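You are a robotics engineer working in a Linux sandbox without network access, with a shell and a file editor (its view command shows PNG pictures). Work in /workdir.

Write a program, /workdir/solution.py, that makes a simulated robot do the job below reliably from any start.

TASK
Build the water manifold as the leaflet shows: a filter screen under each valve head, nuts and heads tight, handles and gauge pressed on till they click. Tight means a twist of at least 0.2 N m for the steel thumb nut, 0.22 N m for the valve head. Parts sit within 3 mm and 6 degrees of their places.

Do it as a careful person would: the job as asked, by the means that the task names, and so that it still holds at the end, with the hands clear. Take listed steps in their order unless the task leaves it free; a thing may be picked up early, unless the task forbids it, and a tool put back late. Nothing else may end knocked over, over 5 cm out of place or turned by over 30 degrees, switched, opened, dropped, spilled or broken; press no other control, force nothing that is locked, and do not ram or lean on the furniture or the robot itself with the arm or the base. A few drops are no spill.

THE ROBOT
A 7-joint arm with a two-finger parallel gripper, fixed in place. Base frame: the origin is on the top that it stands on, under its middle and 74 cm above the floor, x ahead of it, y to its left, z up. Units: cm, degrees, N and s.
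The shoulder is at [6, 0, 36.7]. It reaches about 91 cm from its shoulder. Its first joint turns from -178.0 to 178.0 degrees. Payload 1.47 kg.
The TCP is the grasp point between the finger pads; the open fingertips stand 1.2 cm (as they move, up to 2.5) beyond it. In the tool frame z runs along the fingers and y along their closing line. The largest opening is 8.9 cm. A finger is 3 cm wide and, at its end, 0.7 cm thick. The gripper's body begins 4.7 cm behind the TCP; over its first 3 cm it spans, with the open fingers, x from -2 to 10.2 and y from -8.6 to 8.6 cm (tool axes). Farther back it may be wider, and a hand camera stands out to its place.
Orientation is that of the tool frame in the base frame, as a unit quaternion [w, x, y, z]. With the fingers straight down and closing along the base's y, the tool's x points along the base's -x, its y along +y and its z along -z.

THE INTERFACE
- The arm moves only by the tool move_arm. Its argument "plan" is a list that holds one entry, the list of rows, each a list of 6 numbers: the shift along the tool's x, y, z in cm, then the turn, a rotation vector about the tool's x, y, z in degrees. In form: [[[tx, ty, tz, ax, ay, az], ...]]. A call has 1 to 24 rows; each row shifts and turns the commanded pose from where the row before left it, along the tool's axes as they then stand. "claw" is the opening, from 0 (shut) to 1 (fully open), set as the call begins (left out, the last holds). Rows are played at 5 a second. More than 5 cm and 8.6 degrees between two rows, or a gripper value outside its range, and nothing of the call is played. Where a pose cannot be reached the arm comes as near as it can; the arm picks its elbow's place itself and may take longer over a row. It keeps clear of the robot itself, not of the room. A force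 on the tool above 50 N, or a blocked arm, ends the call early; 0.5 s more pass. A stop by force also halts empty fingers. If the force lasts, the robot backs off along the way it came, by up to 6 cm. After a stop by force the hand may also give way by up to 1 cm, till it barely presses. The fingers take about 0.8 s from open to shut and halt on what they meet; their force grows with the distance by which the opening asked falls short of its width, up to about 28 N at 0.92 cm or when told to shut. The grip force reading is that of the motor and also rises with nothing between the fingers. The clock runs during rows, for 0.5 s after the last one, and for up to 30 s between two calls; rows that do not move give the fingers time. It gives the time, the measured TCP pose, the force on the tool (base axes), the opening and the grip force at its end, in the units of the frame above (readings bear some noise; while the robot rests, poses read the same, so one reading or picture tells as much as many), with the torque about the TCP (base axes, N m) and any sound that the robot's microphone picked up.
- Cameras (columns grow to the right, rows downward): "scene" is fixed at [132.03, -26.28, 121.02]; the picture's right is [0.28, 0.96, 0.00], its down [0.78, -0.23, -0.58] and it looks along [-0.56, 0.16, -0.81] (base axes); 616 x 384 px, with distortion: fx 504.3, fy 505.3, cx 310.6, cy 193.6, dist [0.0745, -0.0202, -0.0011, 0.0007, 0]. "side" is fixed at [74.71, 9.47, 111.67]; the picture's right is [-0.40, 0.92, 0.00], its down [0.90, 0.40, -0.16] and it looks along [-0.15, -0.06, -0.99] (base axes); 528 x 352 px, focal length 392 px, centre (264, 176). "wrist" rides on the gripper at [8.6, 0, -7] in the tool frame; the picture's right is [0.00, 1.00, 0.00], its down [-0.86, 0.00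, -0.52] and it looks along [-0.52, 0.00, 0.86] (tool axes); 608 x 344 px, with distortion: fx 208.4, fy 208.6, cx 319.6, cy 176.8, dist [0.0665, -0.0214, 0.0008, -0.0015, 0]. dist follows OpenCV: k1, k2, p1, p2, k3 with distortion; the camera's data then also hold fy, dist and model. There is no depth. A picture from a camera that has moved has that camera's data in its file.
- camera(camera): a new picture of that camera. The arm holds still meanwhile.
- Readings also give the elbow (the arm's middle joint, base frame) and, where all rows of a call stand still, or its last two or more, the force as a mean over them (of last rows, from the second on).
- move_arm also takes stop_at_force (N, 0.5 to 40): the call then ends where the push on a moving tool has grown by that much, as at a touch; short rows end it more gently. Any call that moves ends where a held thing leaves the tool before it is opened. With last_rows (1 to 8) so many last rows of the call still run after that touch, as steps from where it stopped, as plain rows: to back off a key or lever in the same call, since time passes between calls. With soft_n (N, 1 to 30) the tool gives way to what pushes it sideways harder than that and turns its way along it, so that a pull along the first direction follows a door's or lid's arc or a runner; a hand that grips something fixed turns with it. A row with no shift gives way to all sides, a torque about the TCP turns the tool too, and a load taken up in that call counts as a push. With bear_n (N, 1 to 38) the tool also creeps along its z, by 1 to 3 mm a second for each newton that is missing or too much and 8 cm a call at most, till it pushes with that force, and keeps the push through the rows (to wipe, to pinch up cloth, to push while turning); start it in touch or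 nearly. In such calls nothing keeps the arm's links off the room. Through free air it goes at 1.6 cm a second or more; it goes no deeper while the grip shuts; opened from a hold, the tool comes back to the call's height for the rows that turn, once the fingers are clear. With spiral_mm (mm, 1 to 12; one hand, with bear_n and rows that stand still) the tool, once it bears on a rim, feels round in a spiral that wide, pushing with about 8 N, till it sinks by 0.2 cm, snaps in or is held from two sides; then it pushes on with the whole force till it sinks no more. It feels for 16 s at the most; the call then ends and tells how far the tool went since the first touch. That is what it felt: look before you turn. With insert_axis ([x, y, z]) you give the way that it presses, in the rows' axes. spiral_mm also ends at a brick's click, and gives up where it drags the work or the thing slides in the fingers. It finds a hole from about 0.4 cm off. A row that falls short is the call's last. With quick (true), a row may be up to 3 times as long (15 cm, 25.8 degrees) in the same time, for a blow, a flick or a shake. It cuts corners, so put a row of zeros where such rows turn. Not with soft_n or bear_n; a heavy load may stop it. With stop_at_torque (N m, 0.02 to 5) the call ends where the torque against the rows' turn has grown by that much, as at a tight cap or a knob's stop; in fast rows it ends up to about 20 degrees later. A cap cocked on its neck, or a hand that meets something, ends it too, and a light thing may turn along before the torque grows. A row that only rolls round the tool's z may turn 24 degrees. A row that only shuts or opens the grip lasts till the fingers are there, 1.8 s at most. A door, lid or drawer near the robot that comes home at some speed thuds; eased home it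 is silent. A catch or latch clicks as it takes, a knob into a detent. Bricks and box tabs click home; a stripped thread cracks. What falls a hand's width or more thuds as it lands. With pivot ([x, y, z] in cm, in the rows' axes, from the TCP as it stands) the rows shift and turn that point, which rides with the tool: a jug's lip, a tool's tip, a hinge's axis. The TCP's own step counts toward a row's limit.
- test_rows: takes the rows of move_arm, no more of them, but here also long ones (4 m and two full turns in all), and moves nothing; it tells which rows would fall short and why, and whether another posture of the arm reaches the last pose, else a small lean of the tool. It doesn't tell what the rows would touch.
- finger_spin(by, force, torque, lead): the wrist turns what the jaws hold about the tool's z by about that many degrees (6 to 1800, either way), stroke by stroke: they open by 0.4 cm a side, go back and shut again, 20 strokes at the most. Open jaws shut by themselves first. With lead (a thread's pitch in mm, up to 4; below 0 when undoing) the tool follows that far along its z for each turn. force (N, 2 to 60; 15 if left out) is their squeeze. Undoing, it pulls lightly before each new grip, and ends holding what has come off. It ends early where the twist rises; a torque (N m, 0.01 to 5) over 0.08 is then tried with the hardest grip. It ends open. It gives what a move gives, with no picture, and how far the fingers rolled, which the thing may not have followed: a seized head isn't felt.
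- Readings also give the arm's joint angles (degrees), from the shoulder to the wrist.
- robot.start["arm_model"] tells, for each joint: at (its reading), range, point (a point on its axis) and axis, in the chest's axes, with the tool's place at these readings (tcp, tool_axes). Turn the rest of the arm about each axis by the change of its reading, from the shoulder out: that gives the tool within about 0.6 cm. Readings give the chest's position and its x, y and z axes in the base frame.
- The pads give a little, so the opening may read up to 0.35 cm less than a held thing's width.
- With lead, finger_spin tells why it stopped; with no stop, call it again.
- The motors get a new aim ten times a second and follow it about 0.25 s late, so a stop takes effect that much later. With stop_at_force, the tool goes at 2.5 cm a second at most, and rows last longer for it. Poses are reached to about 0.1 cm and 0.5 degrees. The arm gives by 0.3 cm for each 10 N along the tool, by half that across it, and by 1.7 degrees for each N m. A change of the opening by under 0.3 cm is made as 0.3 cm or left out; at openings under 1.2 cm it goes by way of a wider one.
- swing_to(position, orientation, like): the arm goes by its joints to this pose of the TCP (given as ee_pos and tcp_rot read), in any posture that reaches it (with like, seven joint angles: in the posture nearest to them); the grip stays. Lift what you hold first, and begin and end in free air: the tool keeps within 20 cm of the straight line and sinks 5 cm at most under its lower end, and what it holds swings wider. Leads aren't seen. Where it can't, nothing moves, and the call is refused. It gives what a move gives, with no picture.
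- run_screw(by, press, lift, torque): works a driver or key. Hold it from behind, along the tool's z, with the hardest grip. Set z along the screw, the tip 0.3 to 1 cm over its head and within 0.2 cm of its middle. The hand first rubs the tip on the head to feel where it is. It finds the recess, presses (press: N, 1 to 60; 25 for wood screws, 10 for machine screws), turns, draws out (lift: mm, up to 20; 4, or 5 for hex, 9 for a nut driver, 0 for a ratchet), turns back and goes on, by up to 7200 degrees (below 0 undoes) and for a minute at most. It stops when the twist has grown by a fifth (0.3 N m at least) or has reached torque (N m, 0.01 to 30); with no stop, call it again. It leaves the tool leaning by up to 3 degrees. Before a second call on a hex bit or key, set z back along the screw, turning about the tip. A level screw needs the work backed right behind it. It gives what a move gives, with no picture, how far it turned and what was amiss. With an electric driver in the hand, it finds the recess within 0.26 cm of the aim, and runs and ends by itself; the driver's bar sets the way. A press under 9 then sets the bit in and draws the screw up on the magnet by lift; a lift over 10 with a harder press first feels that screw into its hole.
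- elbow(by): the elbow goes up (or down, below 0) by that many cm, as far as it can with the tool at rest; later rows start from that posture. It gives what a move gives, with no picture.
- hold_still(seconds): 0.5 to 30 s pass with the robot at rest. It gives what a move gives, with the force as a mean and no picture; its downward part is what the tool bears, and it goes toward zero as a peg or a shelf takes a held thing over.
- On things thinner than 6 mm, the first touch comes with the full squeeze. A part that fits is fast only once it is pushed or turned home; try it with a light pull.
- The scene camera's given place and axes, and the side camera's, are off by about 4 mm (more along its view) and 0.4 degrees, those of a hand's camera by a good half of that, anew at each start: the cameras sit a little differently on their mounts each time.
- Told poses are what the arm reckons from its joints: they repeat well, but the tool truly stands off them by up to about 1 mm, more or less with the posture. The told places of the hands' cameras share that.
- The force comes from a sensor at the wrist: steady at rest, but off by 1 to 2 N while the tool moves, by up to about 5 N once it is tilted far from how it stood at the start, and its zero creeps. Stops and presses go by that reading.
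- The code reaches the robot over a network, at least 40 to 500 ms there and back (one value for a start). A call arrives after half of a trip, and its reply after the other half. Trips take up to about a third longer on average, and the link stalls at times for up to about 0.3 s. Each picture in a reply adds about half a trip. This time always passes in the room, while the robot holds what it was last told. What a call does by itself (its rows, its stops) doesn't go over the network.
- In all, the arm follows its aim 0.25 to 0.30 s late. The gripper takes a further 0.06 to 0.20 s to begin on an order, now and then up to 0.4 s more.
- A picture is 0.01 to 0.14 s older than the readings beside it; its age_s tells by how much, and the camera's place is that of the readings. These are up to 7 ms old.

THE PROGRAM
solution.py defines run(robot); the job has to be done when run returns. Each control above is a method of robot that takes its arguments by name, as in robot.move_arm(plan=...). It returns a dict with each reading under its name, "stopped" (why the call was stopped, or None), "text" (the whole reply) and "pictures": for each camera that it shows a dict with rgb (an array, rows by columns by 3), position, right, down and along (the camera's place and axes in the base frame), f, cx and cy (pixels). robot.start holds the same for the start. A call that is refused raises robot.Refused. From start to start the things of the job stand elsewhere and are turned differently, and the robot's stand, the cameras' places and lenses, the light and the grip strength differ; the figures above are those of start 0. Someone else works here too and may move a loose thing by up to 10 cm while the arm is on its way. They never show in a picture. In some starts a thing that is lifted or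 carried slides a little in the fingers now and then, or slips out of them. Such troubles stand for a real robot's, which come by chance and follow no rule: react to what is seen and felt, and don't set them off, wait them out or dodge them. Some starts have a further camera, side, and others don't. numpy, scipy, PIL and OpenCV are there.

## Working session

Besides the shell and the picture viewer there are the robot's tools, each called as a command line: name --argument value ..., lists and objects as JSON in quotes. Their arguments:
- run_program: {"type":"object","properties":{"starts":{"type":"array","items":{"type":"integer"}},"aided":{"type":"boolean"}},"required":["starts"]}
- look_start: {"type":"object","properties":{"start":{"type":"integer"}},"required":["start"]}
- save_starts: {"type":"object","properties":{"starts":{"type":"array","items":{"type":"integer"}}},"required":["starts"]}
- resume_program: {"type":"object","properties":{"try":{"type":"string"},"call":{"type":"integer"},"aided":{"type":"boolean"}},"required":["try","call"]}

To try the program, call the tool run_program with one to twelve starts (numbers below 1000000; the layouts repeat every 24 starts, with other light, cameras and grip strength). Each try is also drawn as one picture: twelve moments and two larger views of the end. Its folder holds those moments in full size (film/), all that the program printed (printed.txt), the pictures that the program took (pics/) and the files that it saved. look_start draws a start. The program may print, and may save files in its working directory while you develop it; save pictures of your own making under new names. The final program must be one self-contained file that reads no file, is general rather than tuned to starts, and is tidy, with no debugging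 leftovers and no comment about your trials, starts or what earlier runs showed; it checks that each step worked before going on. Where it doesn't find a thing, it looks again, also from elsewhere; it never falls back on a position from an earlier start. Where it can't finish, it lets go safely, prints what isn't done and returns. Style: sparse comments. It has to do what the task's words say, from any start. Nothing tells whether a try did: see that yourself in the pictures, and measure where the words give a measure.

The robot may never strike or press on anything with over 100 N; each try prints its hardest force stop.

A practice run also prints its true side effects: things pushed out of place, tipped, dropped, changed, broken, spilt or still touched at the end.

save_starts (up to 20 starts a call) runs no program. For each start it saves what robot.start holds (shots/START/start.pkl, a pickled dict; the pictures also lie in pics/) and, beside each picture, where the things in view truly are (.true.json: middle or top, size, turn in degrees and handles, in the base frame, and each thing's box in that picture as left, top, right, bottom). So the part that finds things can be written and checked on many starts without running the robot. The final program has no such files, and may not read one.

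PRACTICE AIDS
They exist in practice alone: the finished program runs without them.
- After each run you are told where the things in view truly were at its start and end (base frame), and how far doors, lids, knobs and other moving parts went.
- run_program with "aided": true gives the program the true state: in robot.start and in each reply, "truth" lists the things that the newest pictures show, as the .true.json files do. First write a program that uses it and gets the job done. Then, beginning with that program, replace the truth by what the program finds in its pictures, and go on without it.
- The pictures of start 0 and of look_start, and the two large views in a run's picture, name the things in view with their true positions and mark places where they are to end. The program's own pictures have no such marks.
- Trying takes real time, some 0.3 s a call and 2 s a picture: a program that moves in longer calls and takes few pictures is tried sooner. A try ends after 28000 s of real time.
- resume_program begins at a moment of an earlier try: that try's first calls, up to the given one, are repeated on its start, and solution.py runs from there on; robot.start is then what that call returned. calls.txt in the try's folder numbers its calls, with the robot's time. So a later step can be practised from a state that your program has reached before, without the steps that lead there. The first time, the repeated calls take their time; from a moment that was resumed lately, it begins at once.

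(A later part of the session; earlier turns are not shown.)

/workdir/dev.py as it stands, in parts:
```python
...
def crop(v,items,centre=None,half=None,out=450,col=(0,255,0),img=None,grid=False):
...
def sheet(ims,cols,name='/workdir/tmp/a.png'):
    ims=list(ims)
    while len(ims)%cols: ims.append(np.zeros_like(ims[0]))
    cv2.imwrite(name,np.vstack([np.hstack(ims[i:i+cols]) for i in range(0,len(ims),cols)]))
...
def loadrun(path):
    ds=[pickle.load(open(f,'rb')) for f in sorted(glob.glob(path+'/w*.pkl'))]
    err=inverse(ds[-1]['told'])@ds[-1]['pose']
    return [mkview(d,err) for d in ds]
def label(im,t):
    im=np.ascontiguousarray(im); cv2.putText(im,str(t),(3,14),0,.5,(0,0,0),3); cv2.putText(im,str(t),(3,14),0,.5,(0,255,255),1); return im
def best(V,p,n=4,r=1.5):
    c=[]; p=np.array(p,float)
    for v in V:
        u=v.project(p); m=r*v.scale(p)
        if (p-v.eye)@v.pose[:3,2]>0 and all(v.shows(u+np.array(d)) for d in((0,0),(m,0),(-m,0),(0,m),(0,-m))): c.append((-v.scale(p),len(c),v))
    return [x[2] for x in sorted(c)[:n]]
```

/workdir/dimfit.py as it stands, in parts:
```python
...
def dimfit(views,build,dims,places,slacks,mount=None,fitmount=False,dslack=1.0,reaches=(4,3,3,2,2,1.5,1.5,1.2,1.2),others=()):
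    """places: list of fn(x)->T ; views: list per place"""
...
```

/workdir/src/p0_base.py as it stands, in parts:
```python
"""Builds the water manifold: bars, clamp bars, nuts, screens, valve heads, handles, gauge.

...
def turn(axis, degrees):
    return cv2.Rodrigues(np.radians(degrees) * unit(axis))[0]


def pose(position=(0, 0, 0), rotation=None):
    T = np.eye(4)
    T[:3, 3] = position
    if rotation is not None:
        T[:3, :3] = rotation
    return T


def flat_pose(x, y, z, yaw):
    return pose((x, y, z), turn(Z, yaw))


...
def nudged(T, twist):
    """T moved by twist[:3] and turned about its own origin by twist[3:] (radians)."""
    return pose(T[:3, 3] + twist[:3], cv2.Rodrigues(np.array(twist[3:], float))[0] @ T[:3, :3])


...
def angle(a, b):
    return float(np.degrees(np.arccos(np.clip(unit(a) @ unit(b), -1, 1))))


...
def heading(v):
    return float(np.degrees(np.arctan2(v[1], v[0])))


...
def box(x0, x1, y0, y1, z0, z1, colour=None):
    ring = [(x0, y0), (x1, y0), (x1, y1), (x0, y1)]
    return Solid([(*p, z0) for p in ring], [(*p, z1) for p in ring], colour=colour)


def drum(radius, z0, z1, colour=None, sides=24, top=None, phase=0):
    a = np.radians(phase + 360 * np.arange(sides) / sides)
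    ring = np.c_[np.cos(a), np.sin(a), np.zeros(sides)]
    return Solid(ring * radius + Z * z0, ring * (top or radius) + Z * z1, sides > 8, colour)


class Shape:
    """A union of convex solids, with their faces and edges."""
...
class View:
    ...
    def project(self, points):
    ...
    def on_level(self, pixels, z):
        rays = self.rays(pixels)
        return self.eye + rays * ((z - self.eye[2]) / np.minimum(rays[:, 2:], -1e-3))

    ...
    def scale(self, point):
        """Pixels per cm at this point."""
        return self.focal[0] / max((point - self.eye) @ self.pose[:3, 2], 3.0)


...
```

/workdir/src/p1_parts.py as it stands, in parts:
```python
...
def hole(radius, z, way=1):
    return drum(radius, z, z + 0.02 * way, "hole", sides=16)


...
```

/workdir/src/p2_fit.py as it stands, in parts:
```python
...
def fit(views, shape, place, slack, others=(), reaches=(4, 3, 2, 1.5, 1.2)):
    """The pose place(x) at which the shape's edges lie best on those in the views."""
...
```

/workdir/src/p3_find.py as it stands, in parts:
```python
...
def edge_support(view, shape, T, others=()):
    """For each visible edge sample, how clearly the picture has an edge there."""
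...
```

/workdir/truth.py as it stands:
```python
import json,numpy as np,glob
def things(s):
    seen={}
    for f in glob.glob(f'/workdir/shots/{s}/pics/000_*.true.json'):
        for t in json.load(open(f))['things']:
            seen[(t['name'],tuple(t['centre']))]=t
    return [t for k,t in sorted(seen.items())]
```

View /workdir/tmp/b.png

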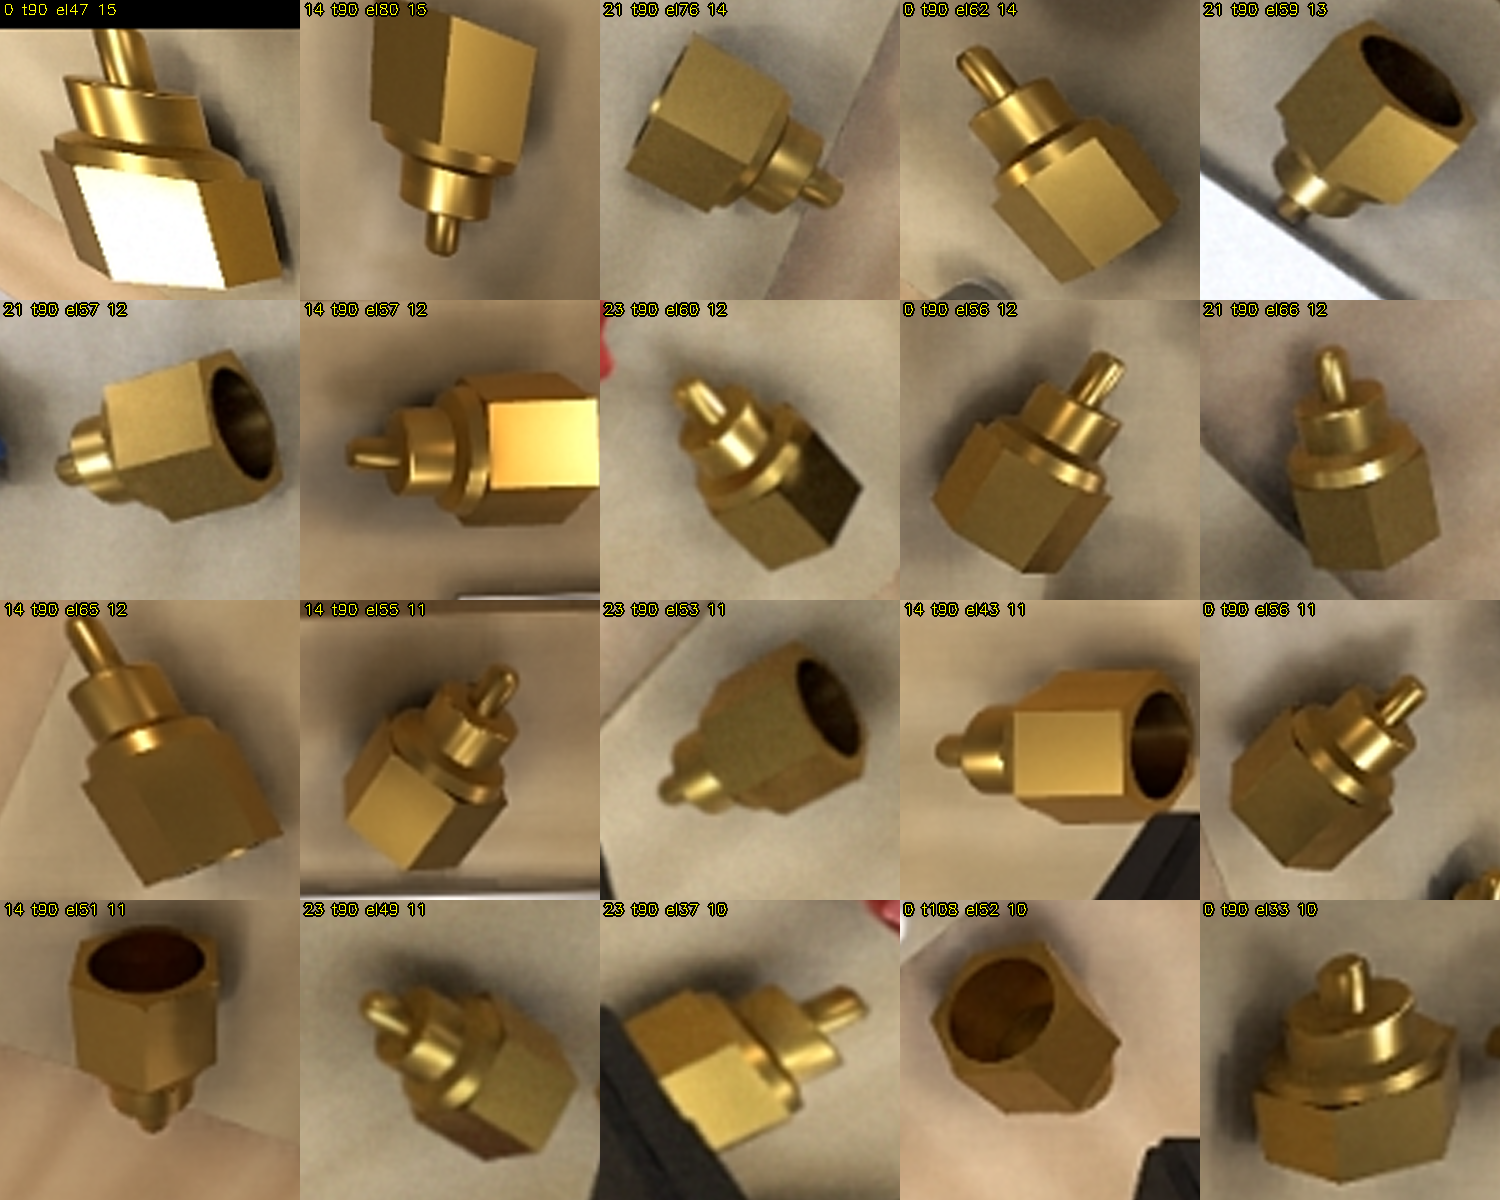

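View /workdir/tmp/c.png

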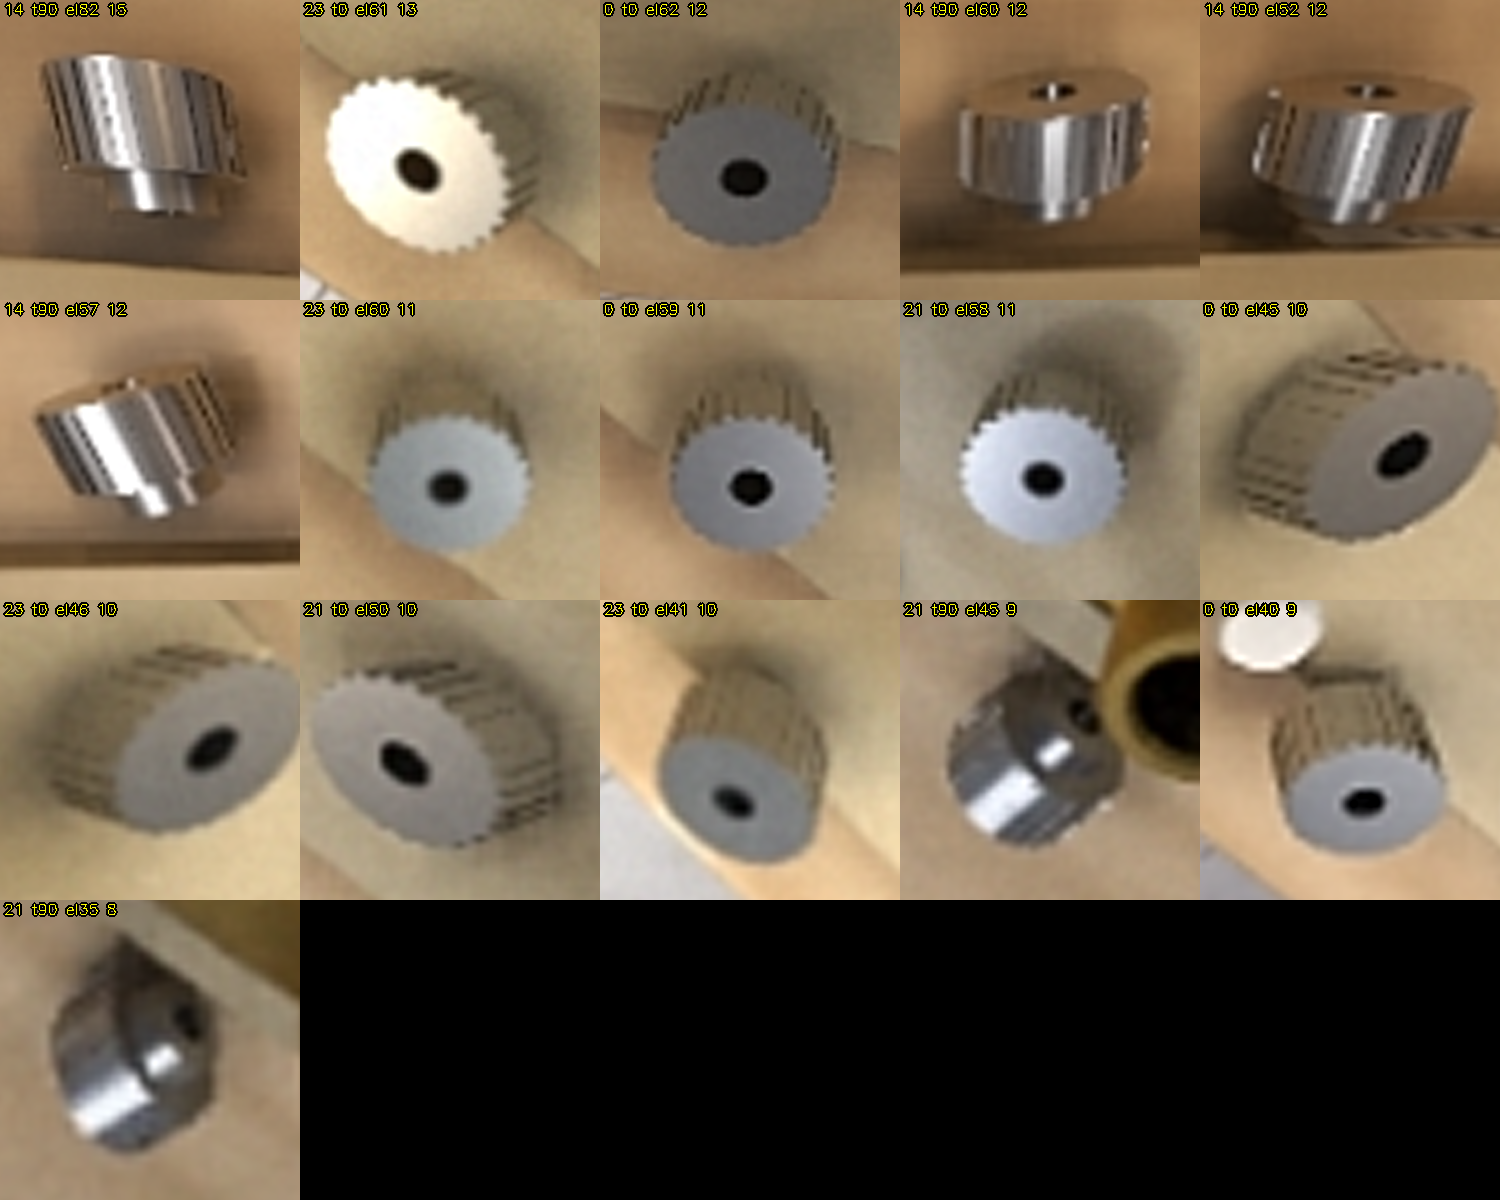

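View /workdir/tmp/a.png

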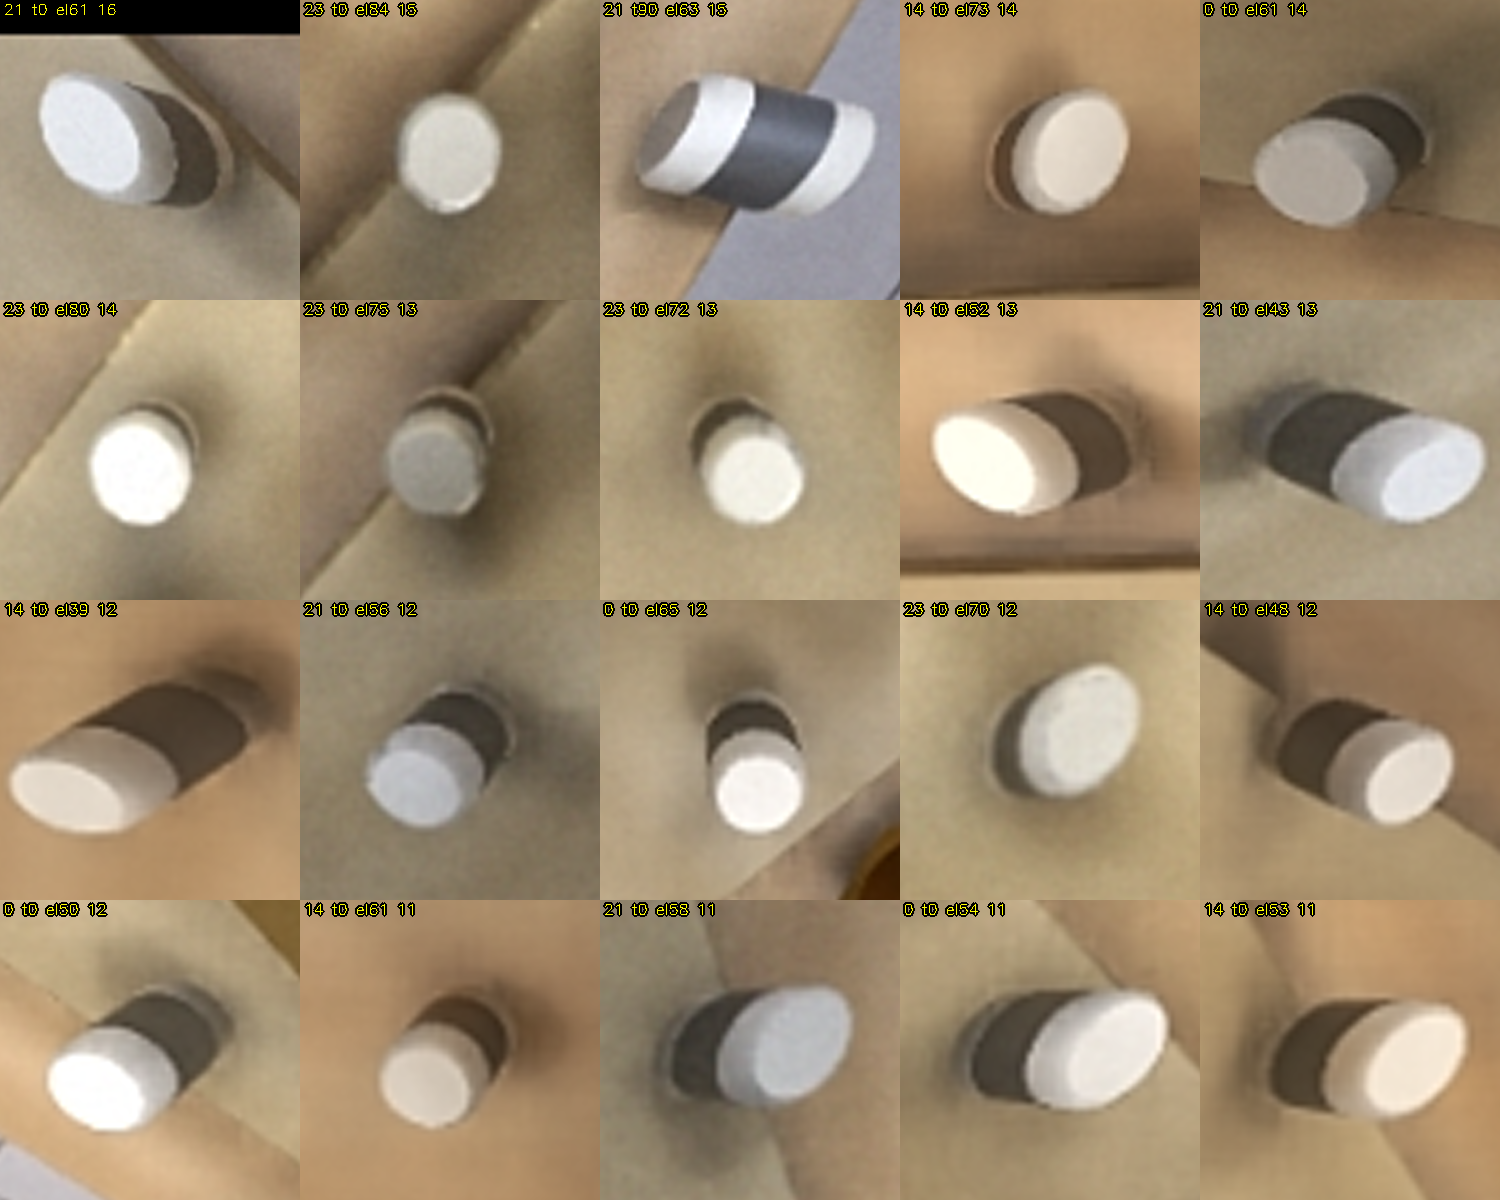

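```bash
cd /workdir && cat > /tmp/v2.py <<'EOF'
import sys; sys.path.insert(0,'/workdir')
from dev import *
ims=[]
for s in (14,21,23):
  V=loadrun(f'runs/008_start{s}')
  ims+=[label(v.rgb[:,:,::-1],f'{s}:{i}') for i,v in enumerate(V) if i in (4,5,6,7,)]
sheet([ims[4*j+i] for i in range(4) for j in range(3)],3)
EOF
rm -f tmp/a.png; python /tmp/v2.py; cat runs/008_start0/pics/016_wrist.json | head -c 600
```

```text
{"position": [40.71, 13.75, 29.0], "right": [-0.8701, 0.493, -0.0057], "down": [0.493, 0.87, 0.0021], "along": [0.006, -0.0009, -1.0], "f": 208.4, "cx": 319.6, "cy": 176.8, "fy": 208.6, "dist": [0.0665, -0.0214, 0.0008, -0.0015, 0], "model": "radial", "age_s": 0.017}
```

View /workdir/tmp/a.png

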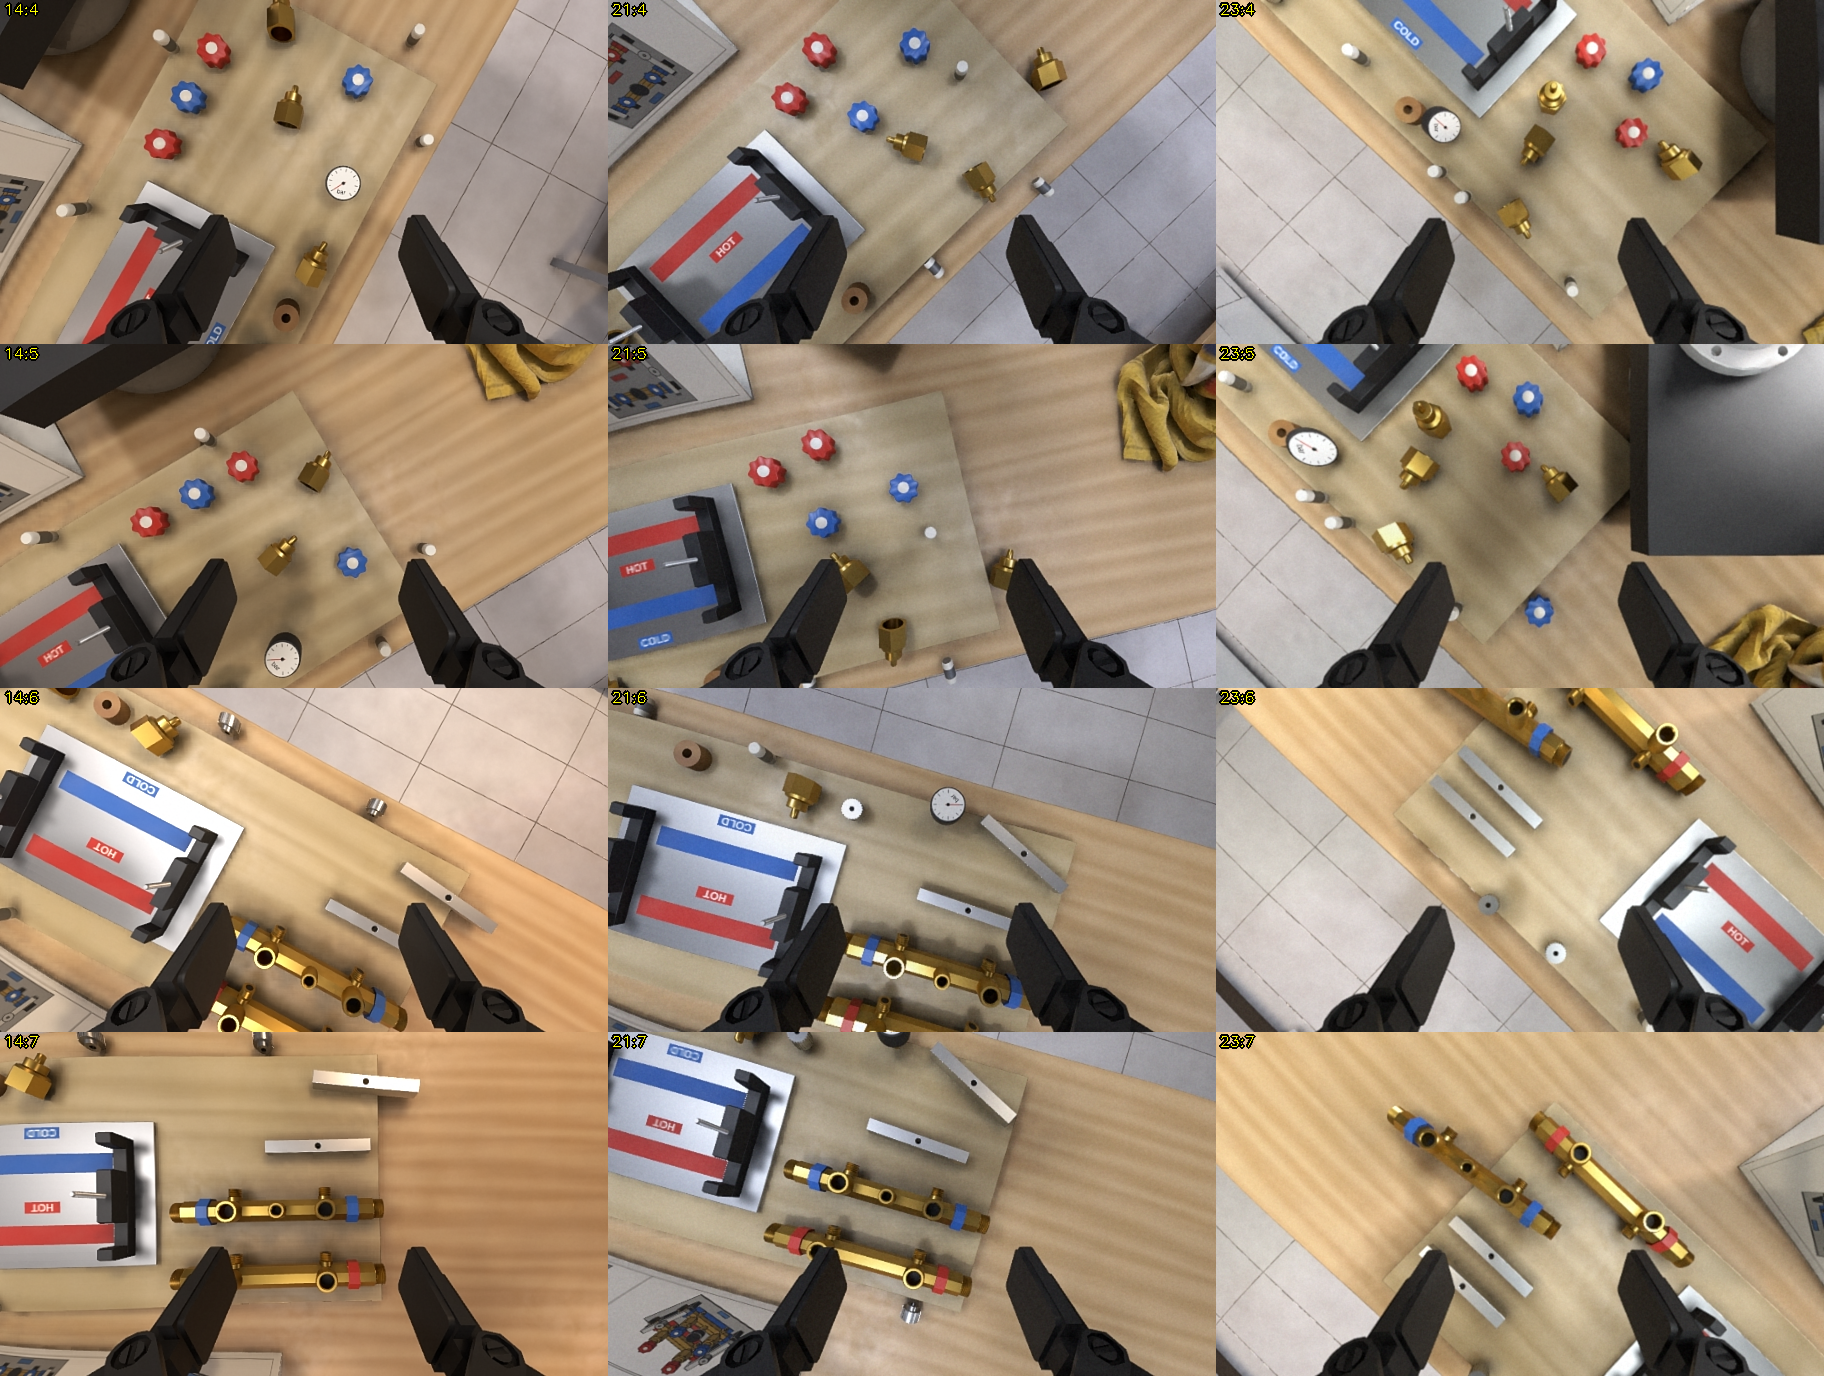

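```bash
cd /workdir && cat > /tmp/v2.py <<'EOF'
import sys; sys.path.insert(0,'/workdir')
from dev import *
ims=[]
R={s:loadrun(f'runs/008_start{s}')[:17] for s in (0,14,21,23)}
for s,i,uv,z,r in ((0,4,(361,139),5.2,3),(14,4,(343,183),5.2,3),(23,4,(229,127),5.2,3),(14,4,(187,96),3,2.5),(0,4,(500,124),1.8,2.5)):
  V=R[s]; p=V[i].on_level([uv],z)[0]-Z*1.2; print(s,p)
  c=best(V,p,9,1.5); c=sorted(c,key=lambda v:-v.scale(p)*np.sin(np.radians(angle(v.eye-p,Z))))[:5]
  row=[label(crop(v,[],v.project(p),r*v.scale(p)*1.3,300),f"{s} el{90-angle(v.eye-p,Z):.0f} {v.scale(p):.0f}") for v in c]
  ims+=row+[row[0]*0]*(5-len(row))
sheet(ims,5)
EOF
rm -f tmp/a.png; python /tmp/v2.py
```

```text
0 [34.41378625 12.39740023  4.        ]
14 [46.42377644 -5.05906025  4.        ]
23 [47.94273383 10.50939764  4.        ]
14 [25.18083756 -5.29680187  1.8       ]
0 [17.61897557 19.15694592  0.6       ]
```

View /workdir/tmp/a.png

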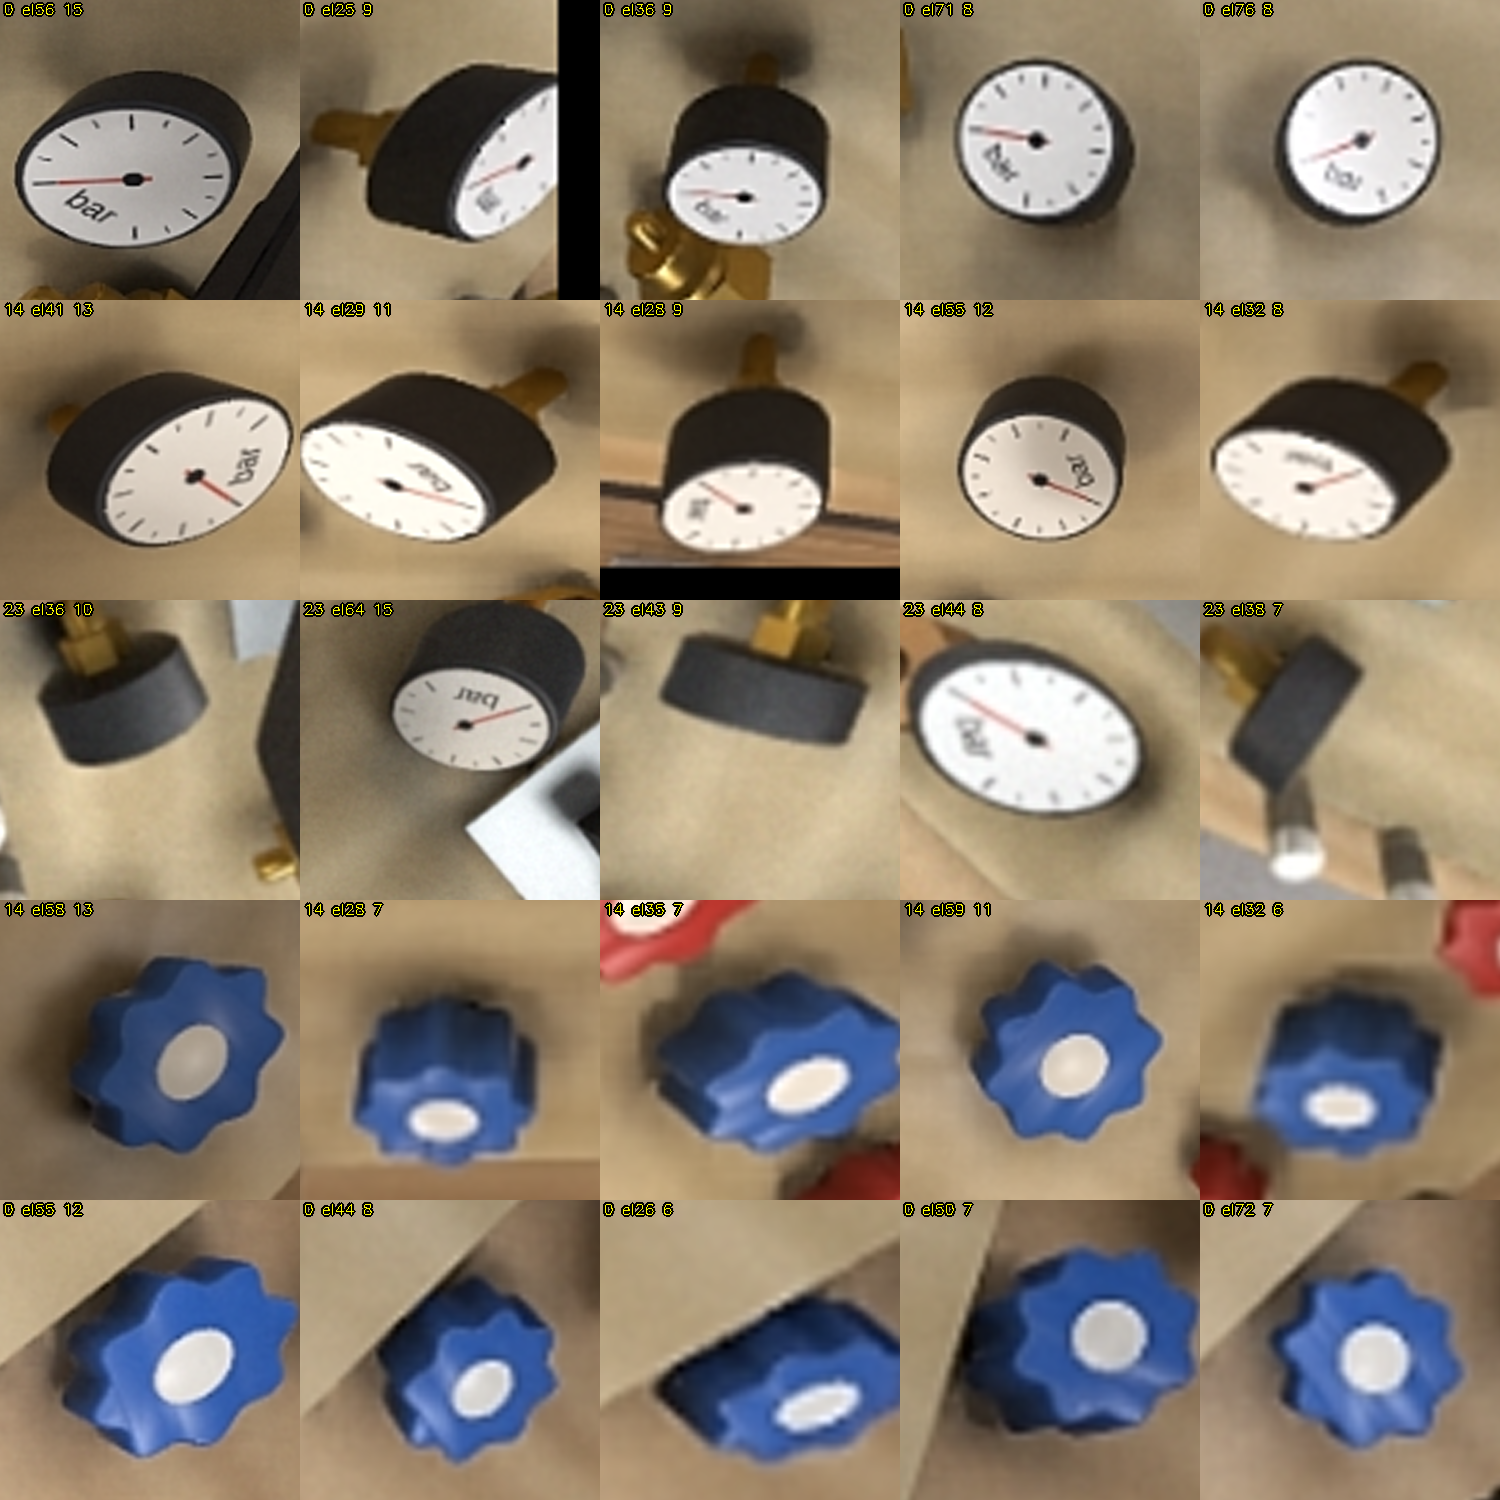

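```bash
cd /workdir && cat > m4.py <<'EOF'
from dimfit import *
from truth import things
R={s:loadrun(f'runs/008_start{s}')[:17] for s in (0,14,21,23)}
for V in R.values():
    for v in V: v.told=v.pose
ims=[]
def search(vs,S,cands,place,slack):
    out=[]
    for T in cands:
        T=fit(vs,S,place(T),slack,reaches=(3,2,1.5)); out.append((np.concatenate([edge_support(v,S,T) for v in vs]).mean(),len(out),T))
    return max(out)[2]
def go(build,D,items,slack,place=lambda T:(lambda x:nudged(T,x)),n=5):
    S,Ts,M=dimfit([vs for vs,T in items],build,D,[place(T) for vs,T in items],[slack]*len(items),dslack=.4,reaches=(3,2,2,1.5,1.5,1.2,1.2))
    for (vs,T0),T in zip(items,Ts): print('   ',T[:3,3].round(2),round(angle(T[:3,2],Z),1))
    c=sorted([(-v.scale(T[:3,3]),i,j,v,T) for i,((vs,_),T) in enumerate(zip(items,Ts)) for j,v in enumerate(vs)],key=lambda c:c[:3])
    for k in c[:n]: ims.append(crop(k[3],[(S,k[4])],out=330))
    return S
def head(R=1.79,z0=-2.45,z1=-.15,cr=1.5,ct=1.3,z2=.25,nr=.95,z3=1.3,sr=.36,z4=2.45,hr=1.25):
    return Shape(drum(R,z0,z1,sides=6),drum(cr,z1,z2,top=ct),drum(nr,z2,z3),drum(sr,z3,z4),hole(hr,z0,-1))
def defaults(f): return dict(zip(f.__code__.co_varnames,f.__defaults__))
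items=[]
for s,V in R.items():
    for t in things(s):
        if t['name']=='valve head' and t['tilt']==90:
            vs=best(V,t['centre'],4); 
            T=search(vs,head(),[pose(t['centre'],turn(Z,t['yaw']+a)@turn(X,90)) for a in (0,180)],sliding,[1,1,.5]) if 0 else search(vs,head(),[pose(t['centre'],turn(Z,a)@turn(X,90)) for a in range(0,360,30)],sliding,[.3,.3,.5]); T[2,3]=t['foot_top_z'][0]+1.55; items.append((vs,T)); print(t['centre'],t['yaw'],round(heading(T[:3,2])))
go(head,defaults(head),items,[.05,.05,.02,.005,.005,.1])
def nut(R=1.22,z0=-.3,z1=.9,br=.7,zb=-.9,hr=.33): return Shape(drum(R,z0,z1),drum(br,zb,z0),hole(hr,z1),hole(hr,zb,-1))
def screen(R=.75,mr=.74,m=.6,top=1.3,tr=.62,c=1.1): return Shape(drum(mr,-m,m),drum(R,m,c),drum(R,c,top,top=tr),drum(R,-m,-c),drum(R,-c,-top,top=tr))
for name,f in (('steel thumb nut',nut),('filter screen',screen)):
  items=[]
  for s,V in R.items():
    for t in things(s):
        if t['name']==name:
            vs=best(V,t['centre'],4,1)
            if len(vs)<2: continue
            T=pose(t['centre']) if t['tilt']==0 else search(vs,f(),[pose(t['centre'],turn(Z,a)@turn(X,90)) for a in range(0,360,30)],sliding,[.3,.3,.5]); items.append((vs,T)); print(t['centre'],t['tilt'])
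  go(f,defaults(f),items,[.1,.1,.02,.005,.005,.1])
def clamp(L=6.6,w=.75,h=.7,hr=.38): return Shape(box(-L,L,-w,w,-.7,h),hole(hr,h))
items=[(best(V,t['centre'],4,1),flat_pose(*t['centre'],t['yaw']+90)) for s,V in R.items() for t in things(s) if t['name']=='clamp bar']
go(clamp,defaults(clamp),items,[.1,.1,.02,.005,.005,.1])
sheet(ims,5)
EOF
rm -f tmp/a.png; time python m4.py
```

```text
[37.0, 19.1, 2.8] 30.0 -59
[40.6, 8.7, 2.8] 6.0 -85
[43.9, 15.5, 2.8] -11.0 -93
[29.8, 9.2, 2.8] -150.0 119
[36.3, 0.2, 2.8] -163.0 113
[48.5, -14.7, 2.8] -178.0 92
[49.4, -29.8, 2.8] 63.0 -28
[28.4, 44.8, 1.6] -72.0 -157
[38.3, 27.0, 2.8] -16.0 -113
[43.4, 36.8, 2.8] 122.0 31
[66.3, 9.6, 2.8] -49.0 -144
[21.1, 13.4, 2.8] 41.0 -54
[38.2, 12.4, 2.8] 144.0 54
[40.0, 21.3, 2.8] -149.0 121
median err px 0.42 n 16188
{'R': 1.73, 'z0': -2.44, 'z1': -0.17, 'cr': 1.65, 'ct': 1.44, 'z2': 0.16, 'nr': 1.02, 'z3': 1.32, 'sr': 0.34, 'z4': 2.42, 'hr': 1.28}
    [36.98 19.21  2.75] 90.0
    [40.61  8.76  2.75] 90.0
    [43.95 15.6   2.76] 90.0
    [29.82  9.18  2.75] 90.0
    [36.34  0.18  2.75] 89.9
    [ 48.52 -14.78   2.75] 90.0
    [ 49.4  -29.81   2.75] 90.0
    [28.3  44.78  0.76] 90.0
    [38.32 27.02  2.75] 90.0
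    [43.37 36.76  2.76] 90.0
    [66.25  9.58  2.75] 90.0
    [21.15 13.43  2.75] 90.0
    [38.2  12.46  2.74] 90.0
    [39.96 21.42  2.75] 90.0
[66.4, -0.9, 2.1] 0
[73.0, -9.8, 2.1] 0
[54.4, -35.2, 1.2] 90
[54.7, -56.7, 1.2] 90
[65.4, -31.1, 1.2] 90
[71.1, 5.4, 2.1] 0
[70.2, -6.7, 2.1] 0
[78.4, -12.5, 2.1] 0
median err px 0.34 n 3682
{'R': 1.23, 'z0': -0.39, 'z1': 0.88, 'br': 0.73, 'zb': -0.87, 'hr': 0.27}
    [66.36 -0.86  2.1 ] 0.0
    [72.97 -9.7   2.1 ] 0.0
    [ 54.43 -35.2    1.2 ] 90.0
    [ 54.73 -56.73   1.2 ] 90.0
    [ 65.36 -31.     1.2 ] 90.0
    [71.09  5.43  2.1 ] 0.0
    [70.22 -6.55  2.1 ] 0.0
    [ 78.47 -12.4    2.1 ] 0.0
[28.2, 23.0, 2.5] 0
[33.1, -10.2, 2.5] 0
[40.5, 23.6, 2.5] 0
[68.4, -5.1, 2.5] 0
[19.6, -0.9, 2.5] 0
[20.5, -23.6, 2.5] 0
[45.3, 16.1, 1.3] 0
[53.1, 5.1, 1.3] 0
[29.3, 33.9, 2.5] 0
[43.8, 45.1, 0.7] 90
[54.5, 30.6, 0.7] 90
[65.3, 16.4, 2.5] 0
[33.6, 29.3, 2.5] 0
[46.8, 18.4, 2.5] 0
[49.9, 15.3, 2.5] 0
[59.3, 1.4, 2.5] 0
median err px 0.36 n 11233
{'R': 0.66, 'mr': 0.74, 'm': 0.57, 'top': 1.31, 'tr': 0.65, 'c': 1.3}
    [28.15 23.11  2.51] 0.0
    [ 33.1  -10.16   2.5 ] 0.0
    [40.53 23.65  2.52] 0.0
    [68.39 -5.07  2.51] 0.0
    [19.66 -0.87  2.5 ] 0.0
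    [ 20.56 -23.52   2.5 ] 0.0
    [45.32 16.05  1.29] 0.0
    [53.1   5.06  1.3 ] 0.0
    [29.27 33.89  2.51] 0.0
    [43.76 45.11  0.7 ] 90.0
    [54.47 30.64  0.7 ] 90.0
    [65.23 16.44  2.49] 0.1
    [33.5  29.29  2.49] 0.0
    [46.83 18.46  2.49] 0.0
    [49.92 15.35  2.49] 0.0
    [59.35  1.54  2.5 ] 0.0
median err px 0.18 n 8573
{'L': 6.57, 'w': 0.75, 'h': 0.69, 'hr': 0.35}
    [ 78.72 -30.4    1.91] 0.1
    [ 81.68 -24.27   1.9 ] 0.0
    [ 41.24 -63.87   1.9 ] 0.1
    [ 49.13 -69.77   1.9 ] 0.1
    [ 77.18 -12.59   1.91] 0.1
    [86.7  -9.96  1.9 ] 0.0
    [ 76.99 -26.92   1.91] 0.1
    [ 80.45 -23.33   1.9 ] 0.1
real	0m14.870s
user	0m18.148s
sys	0m0.238s
```

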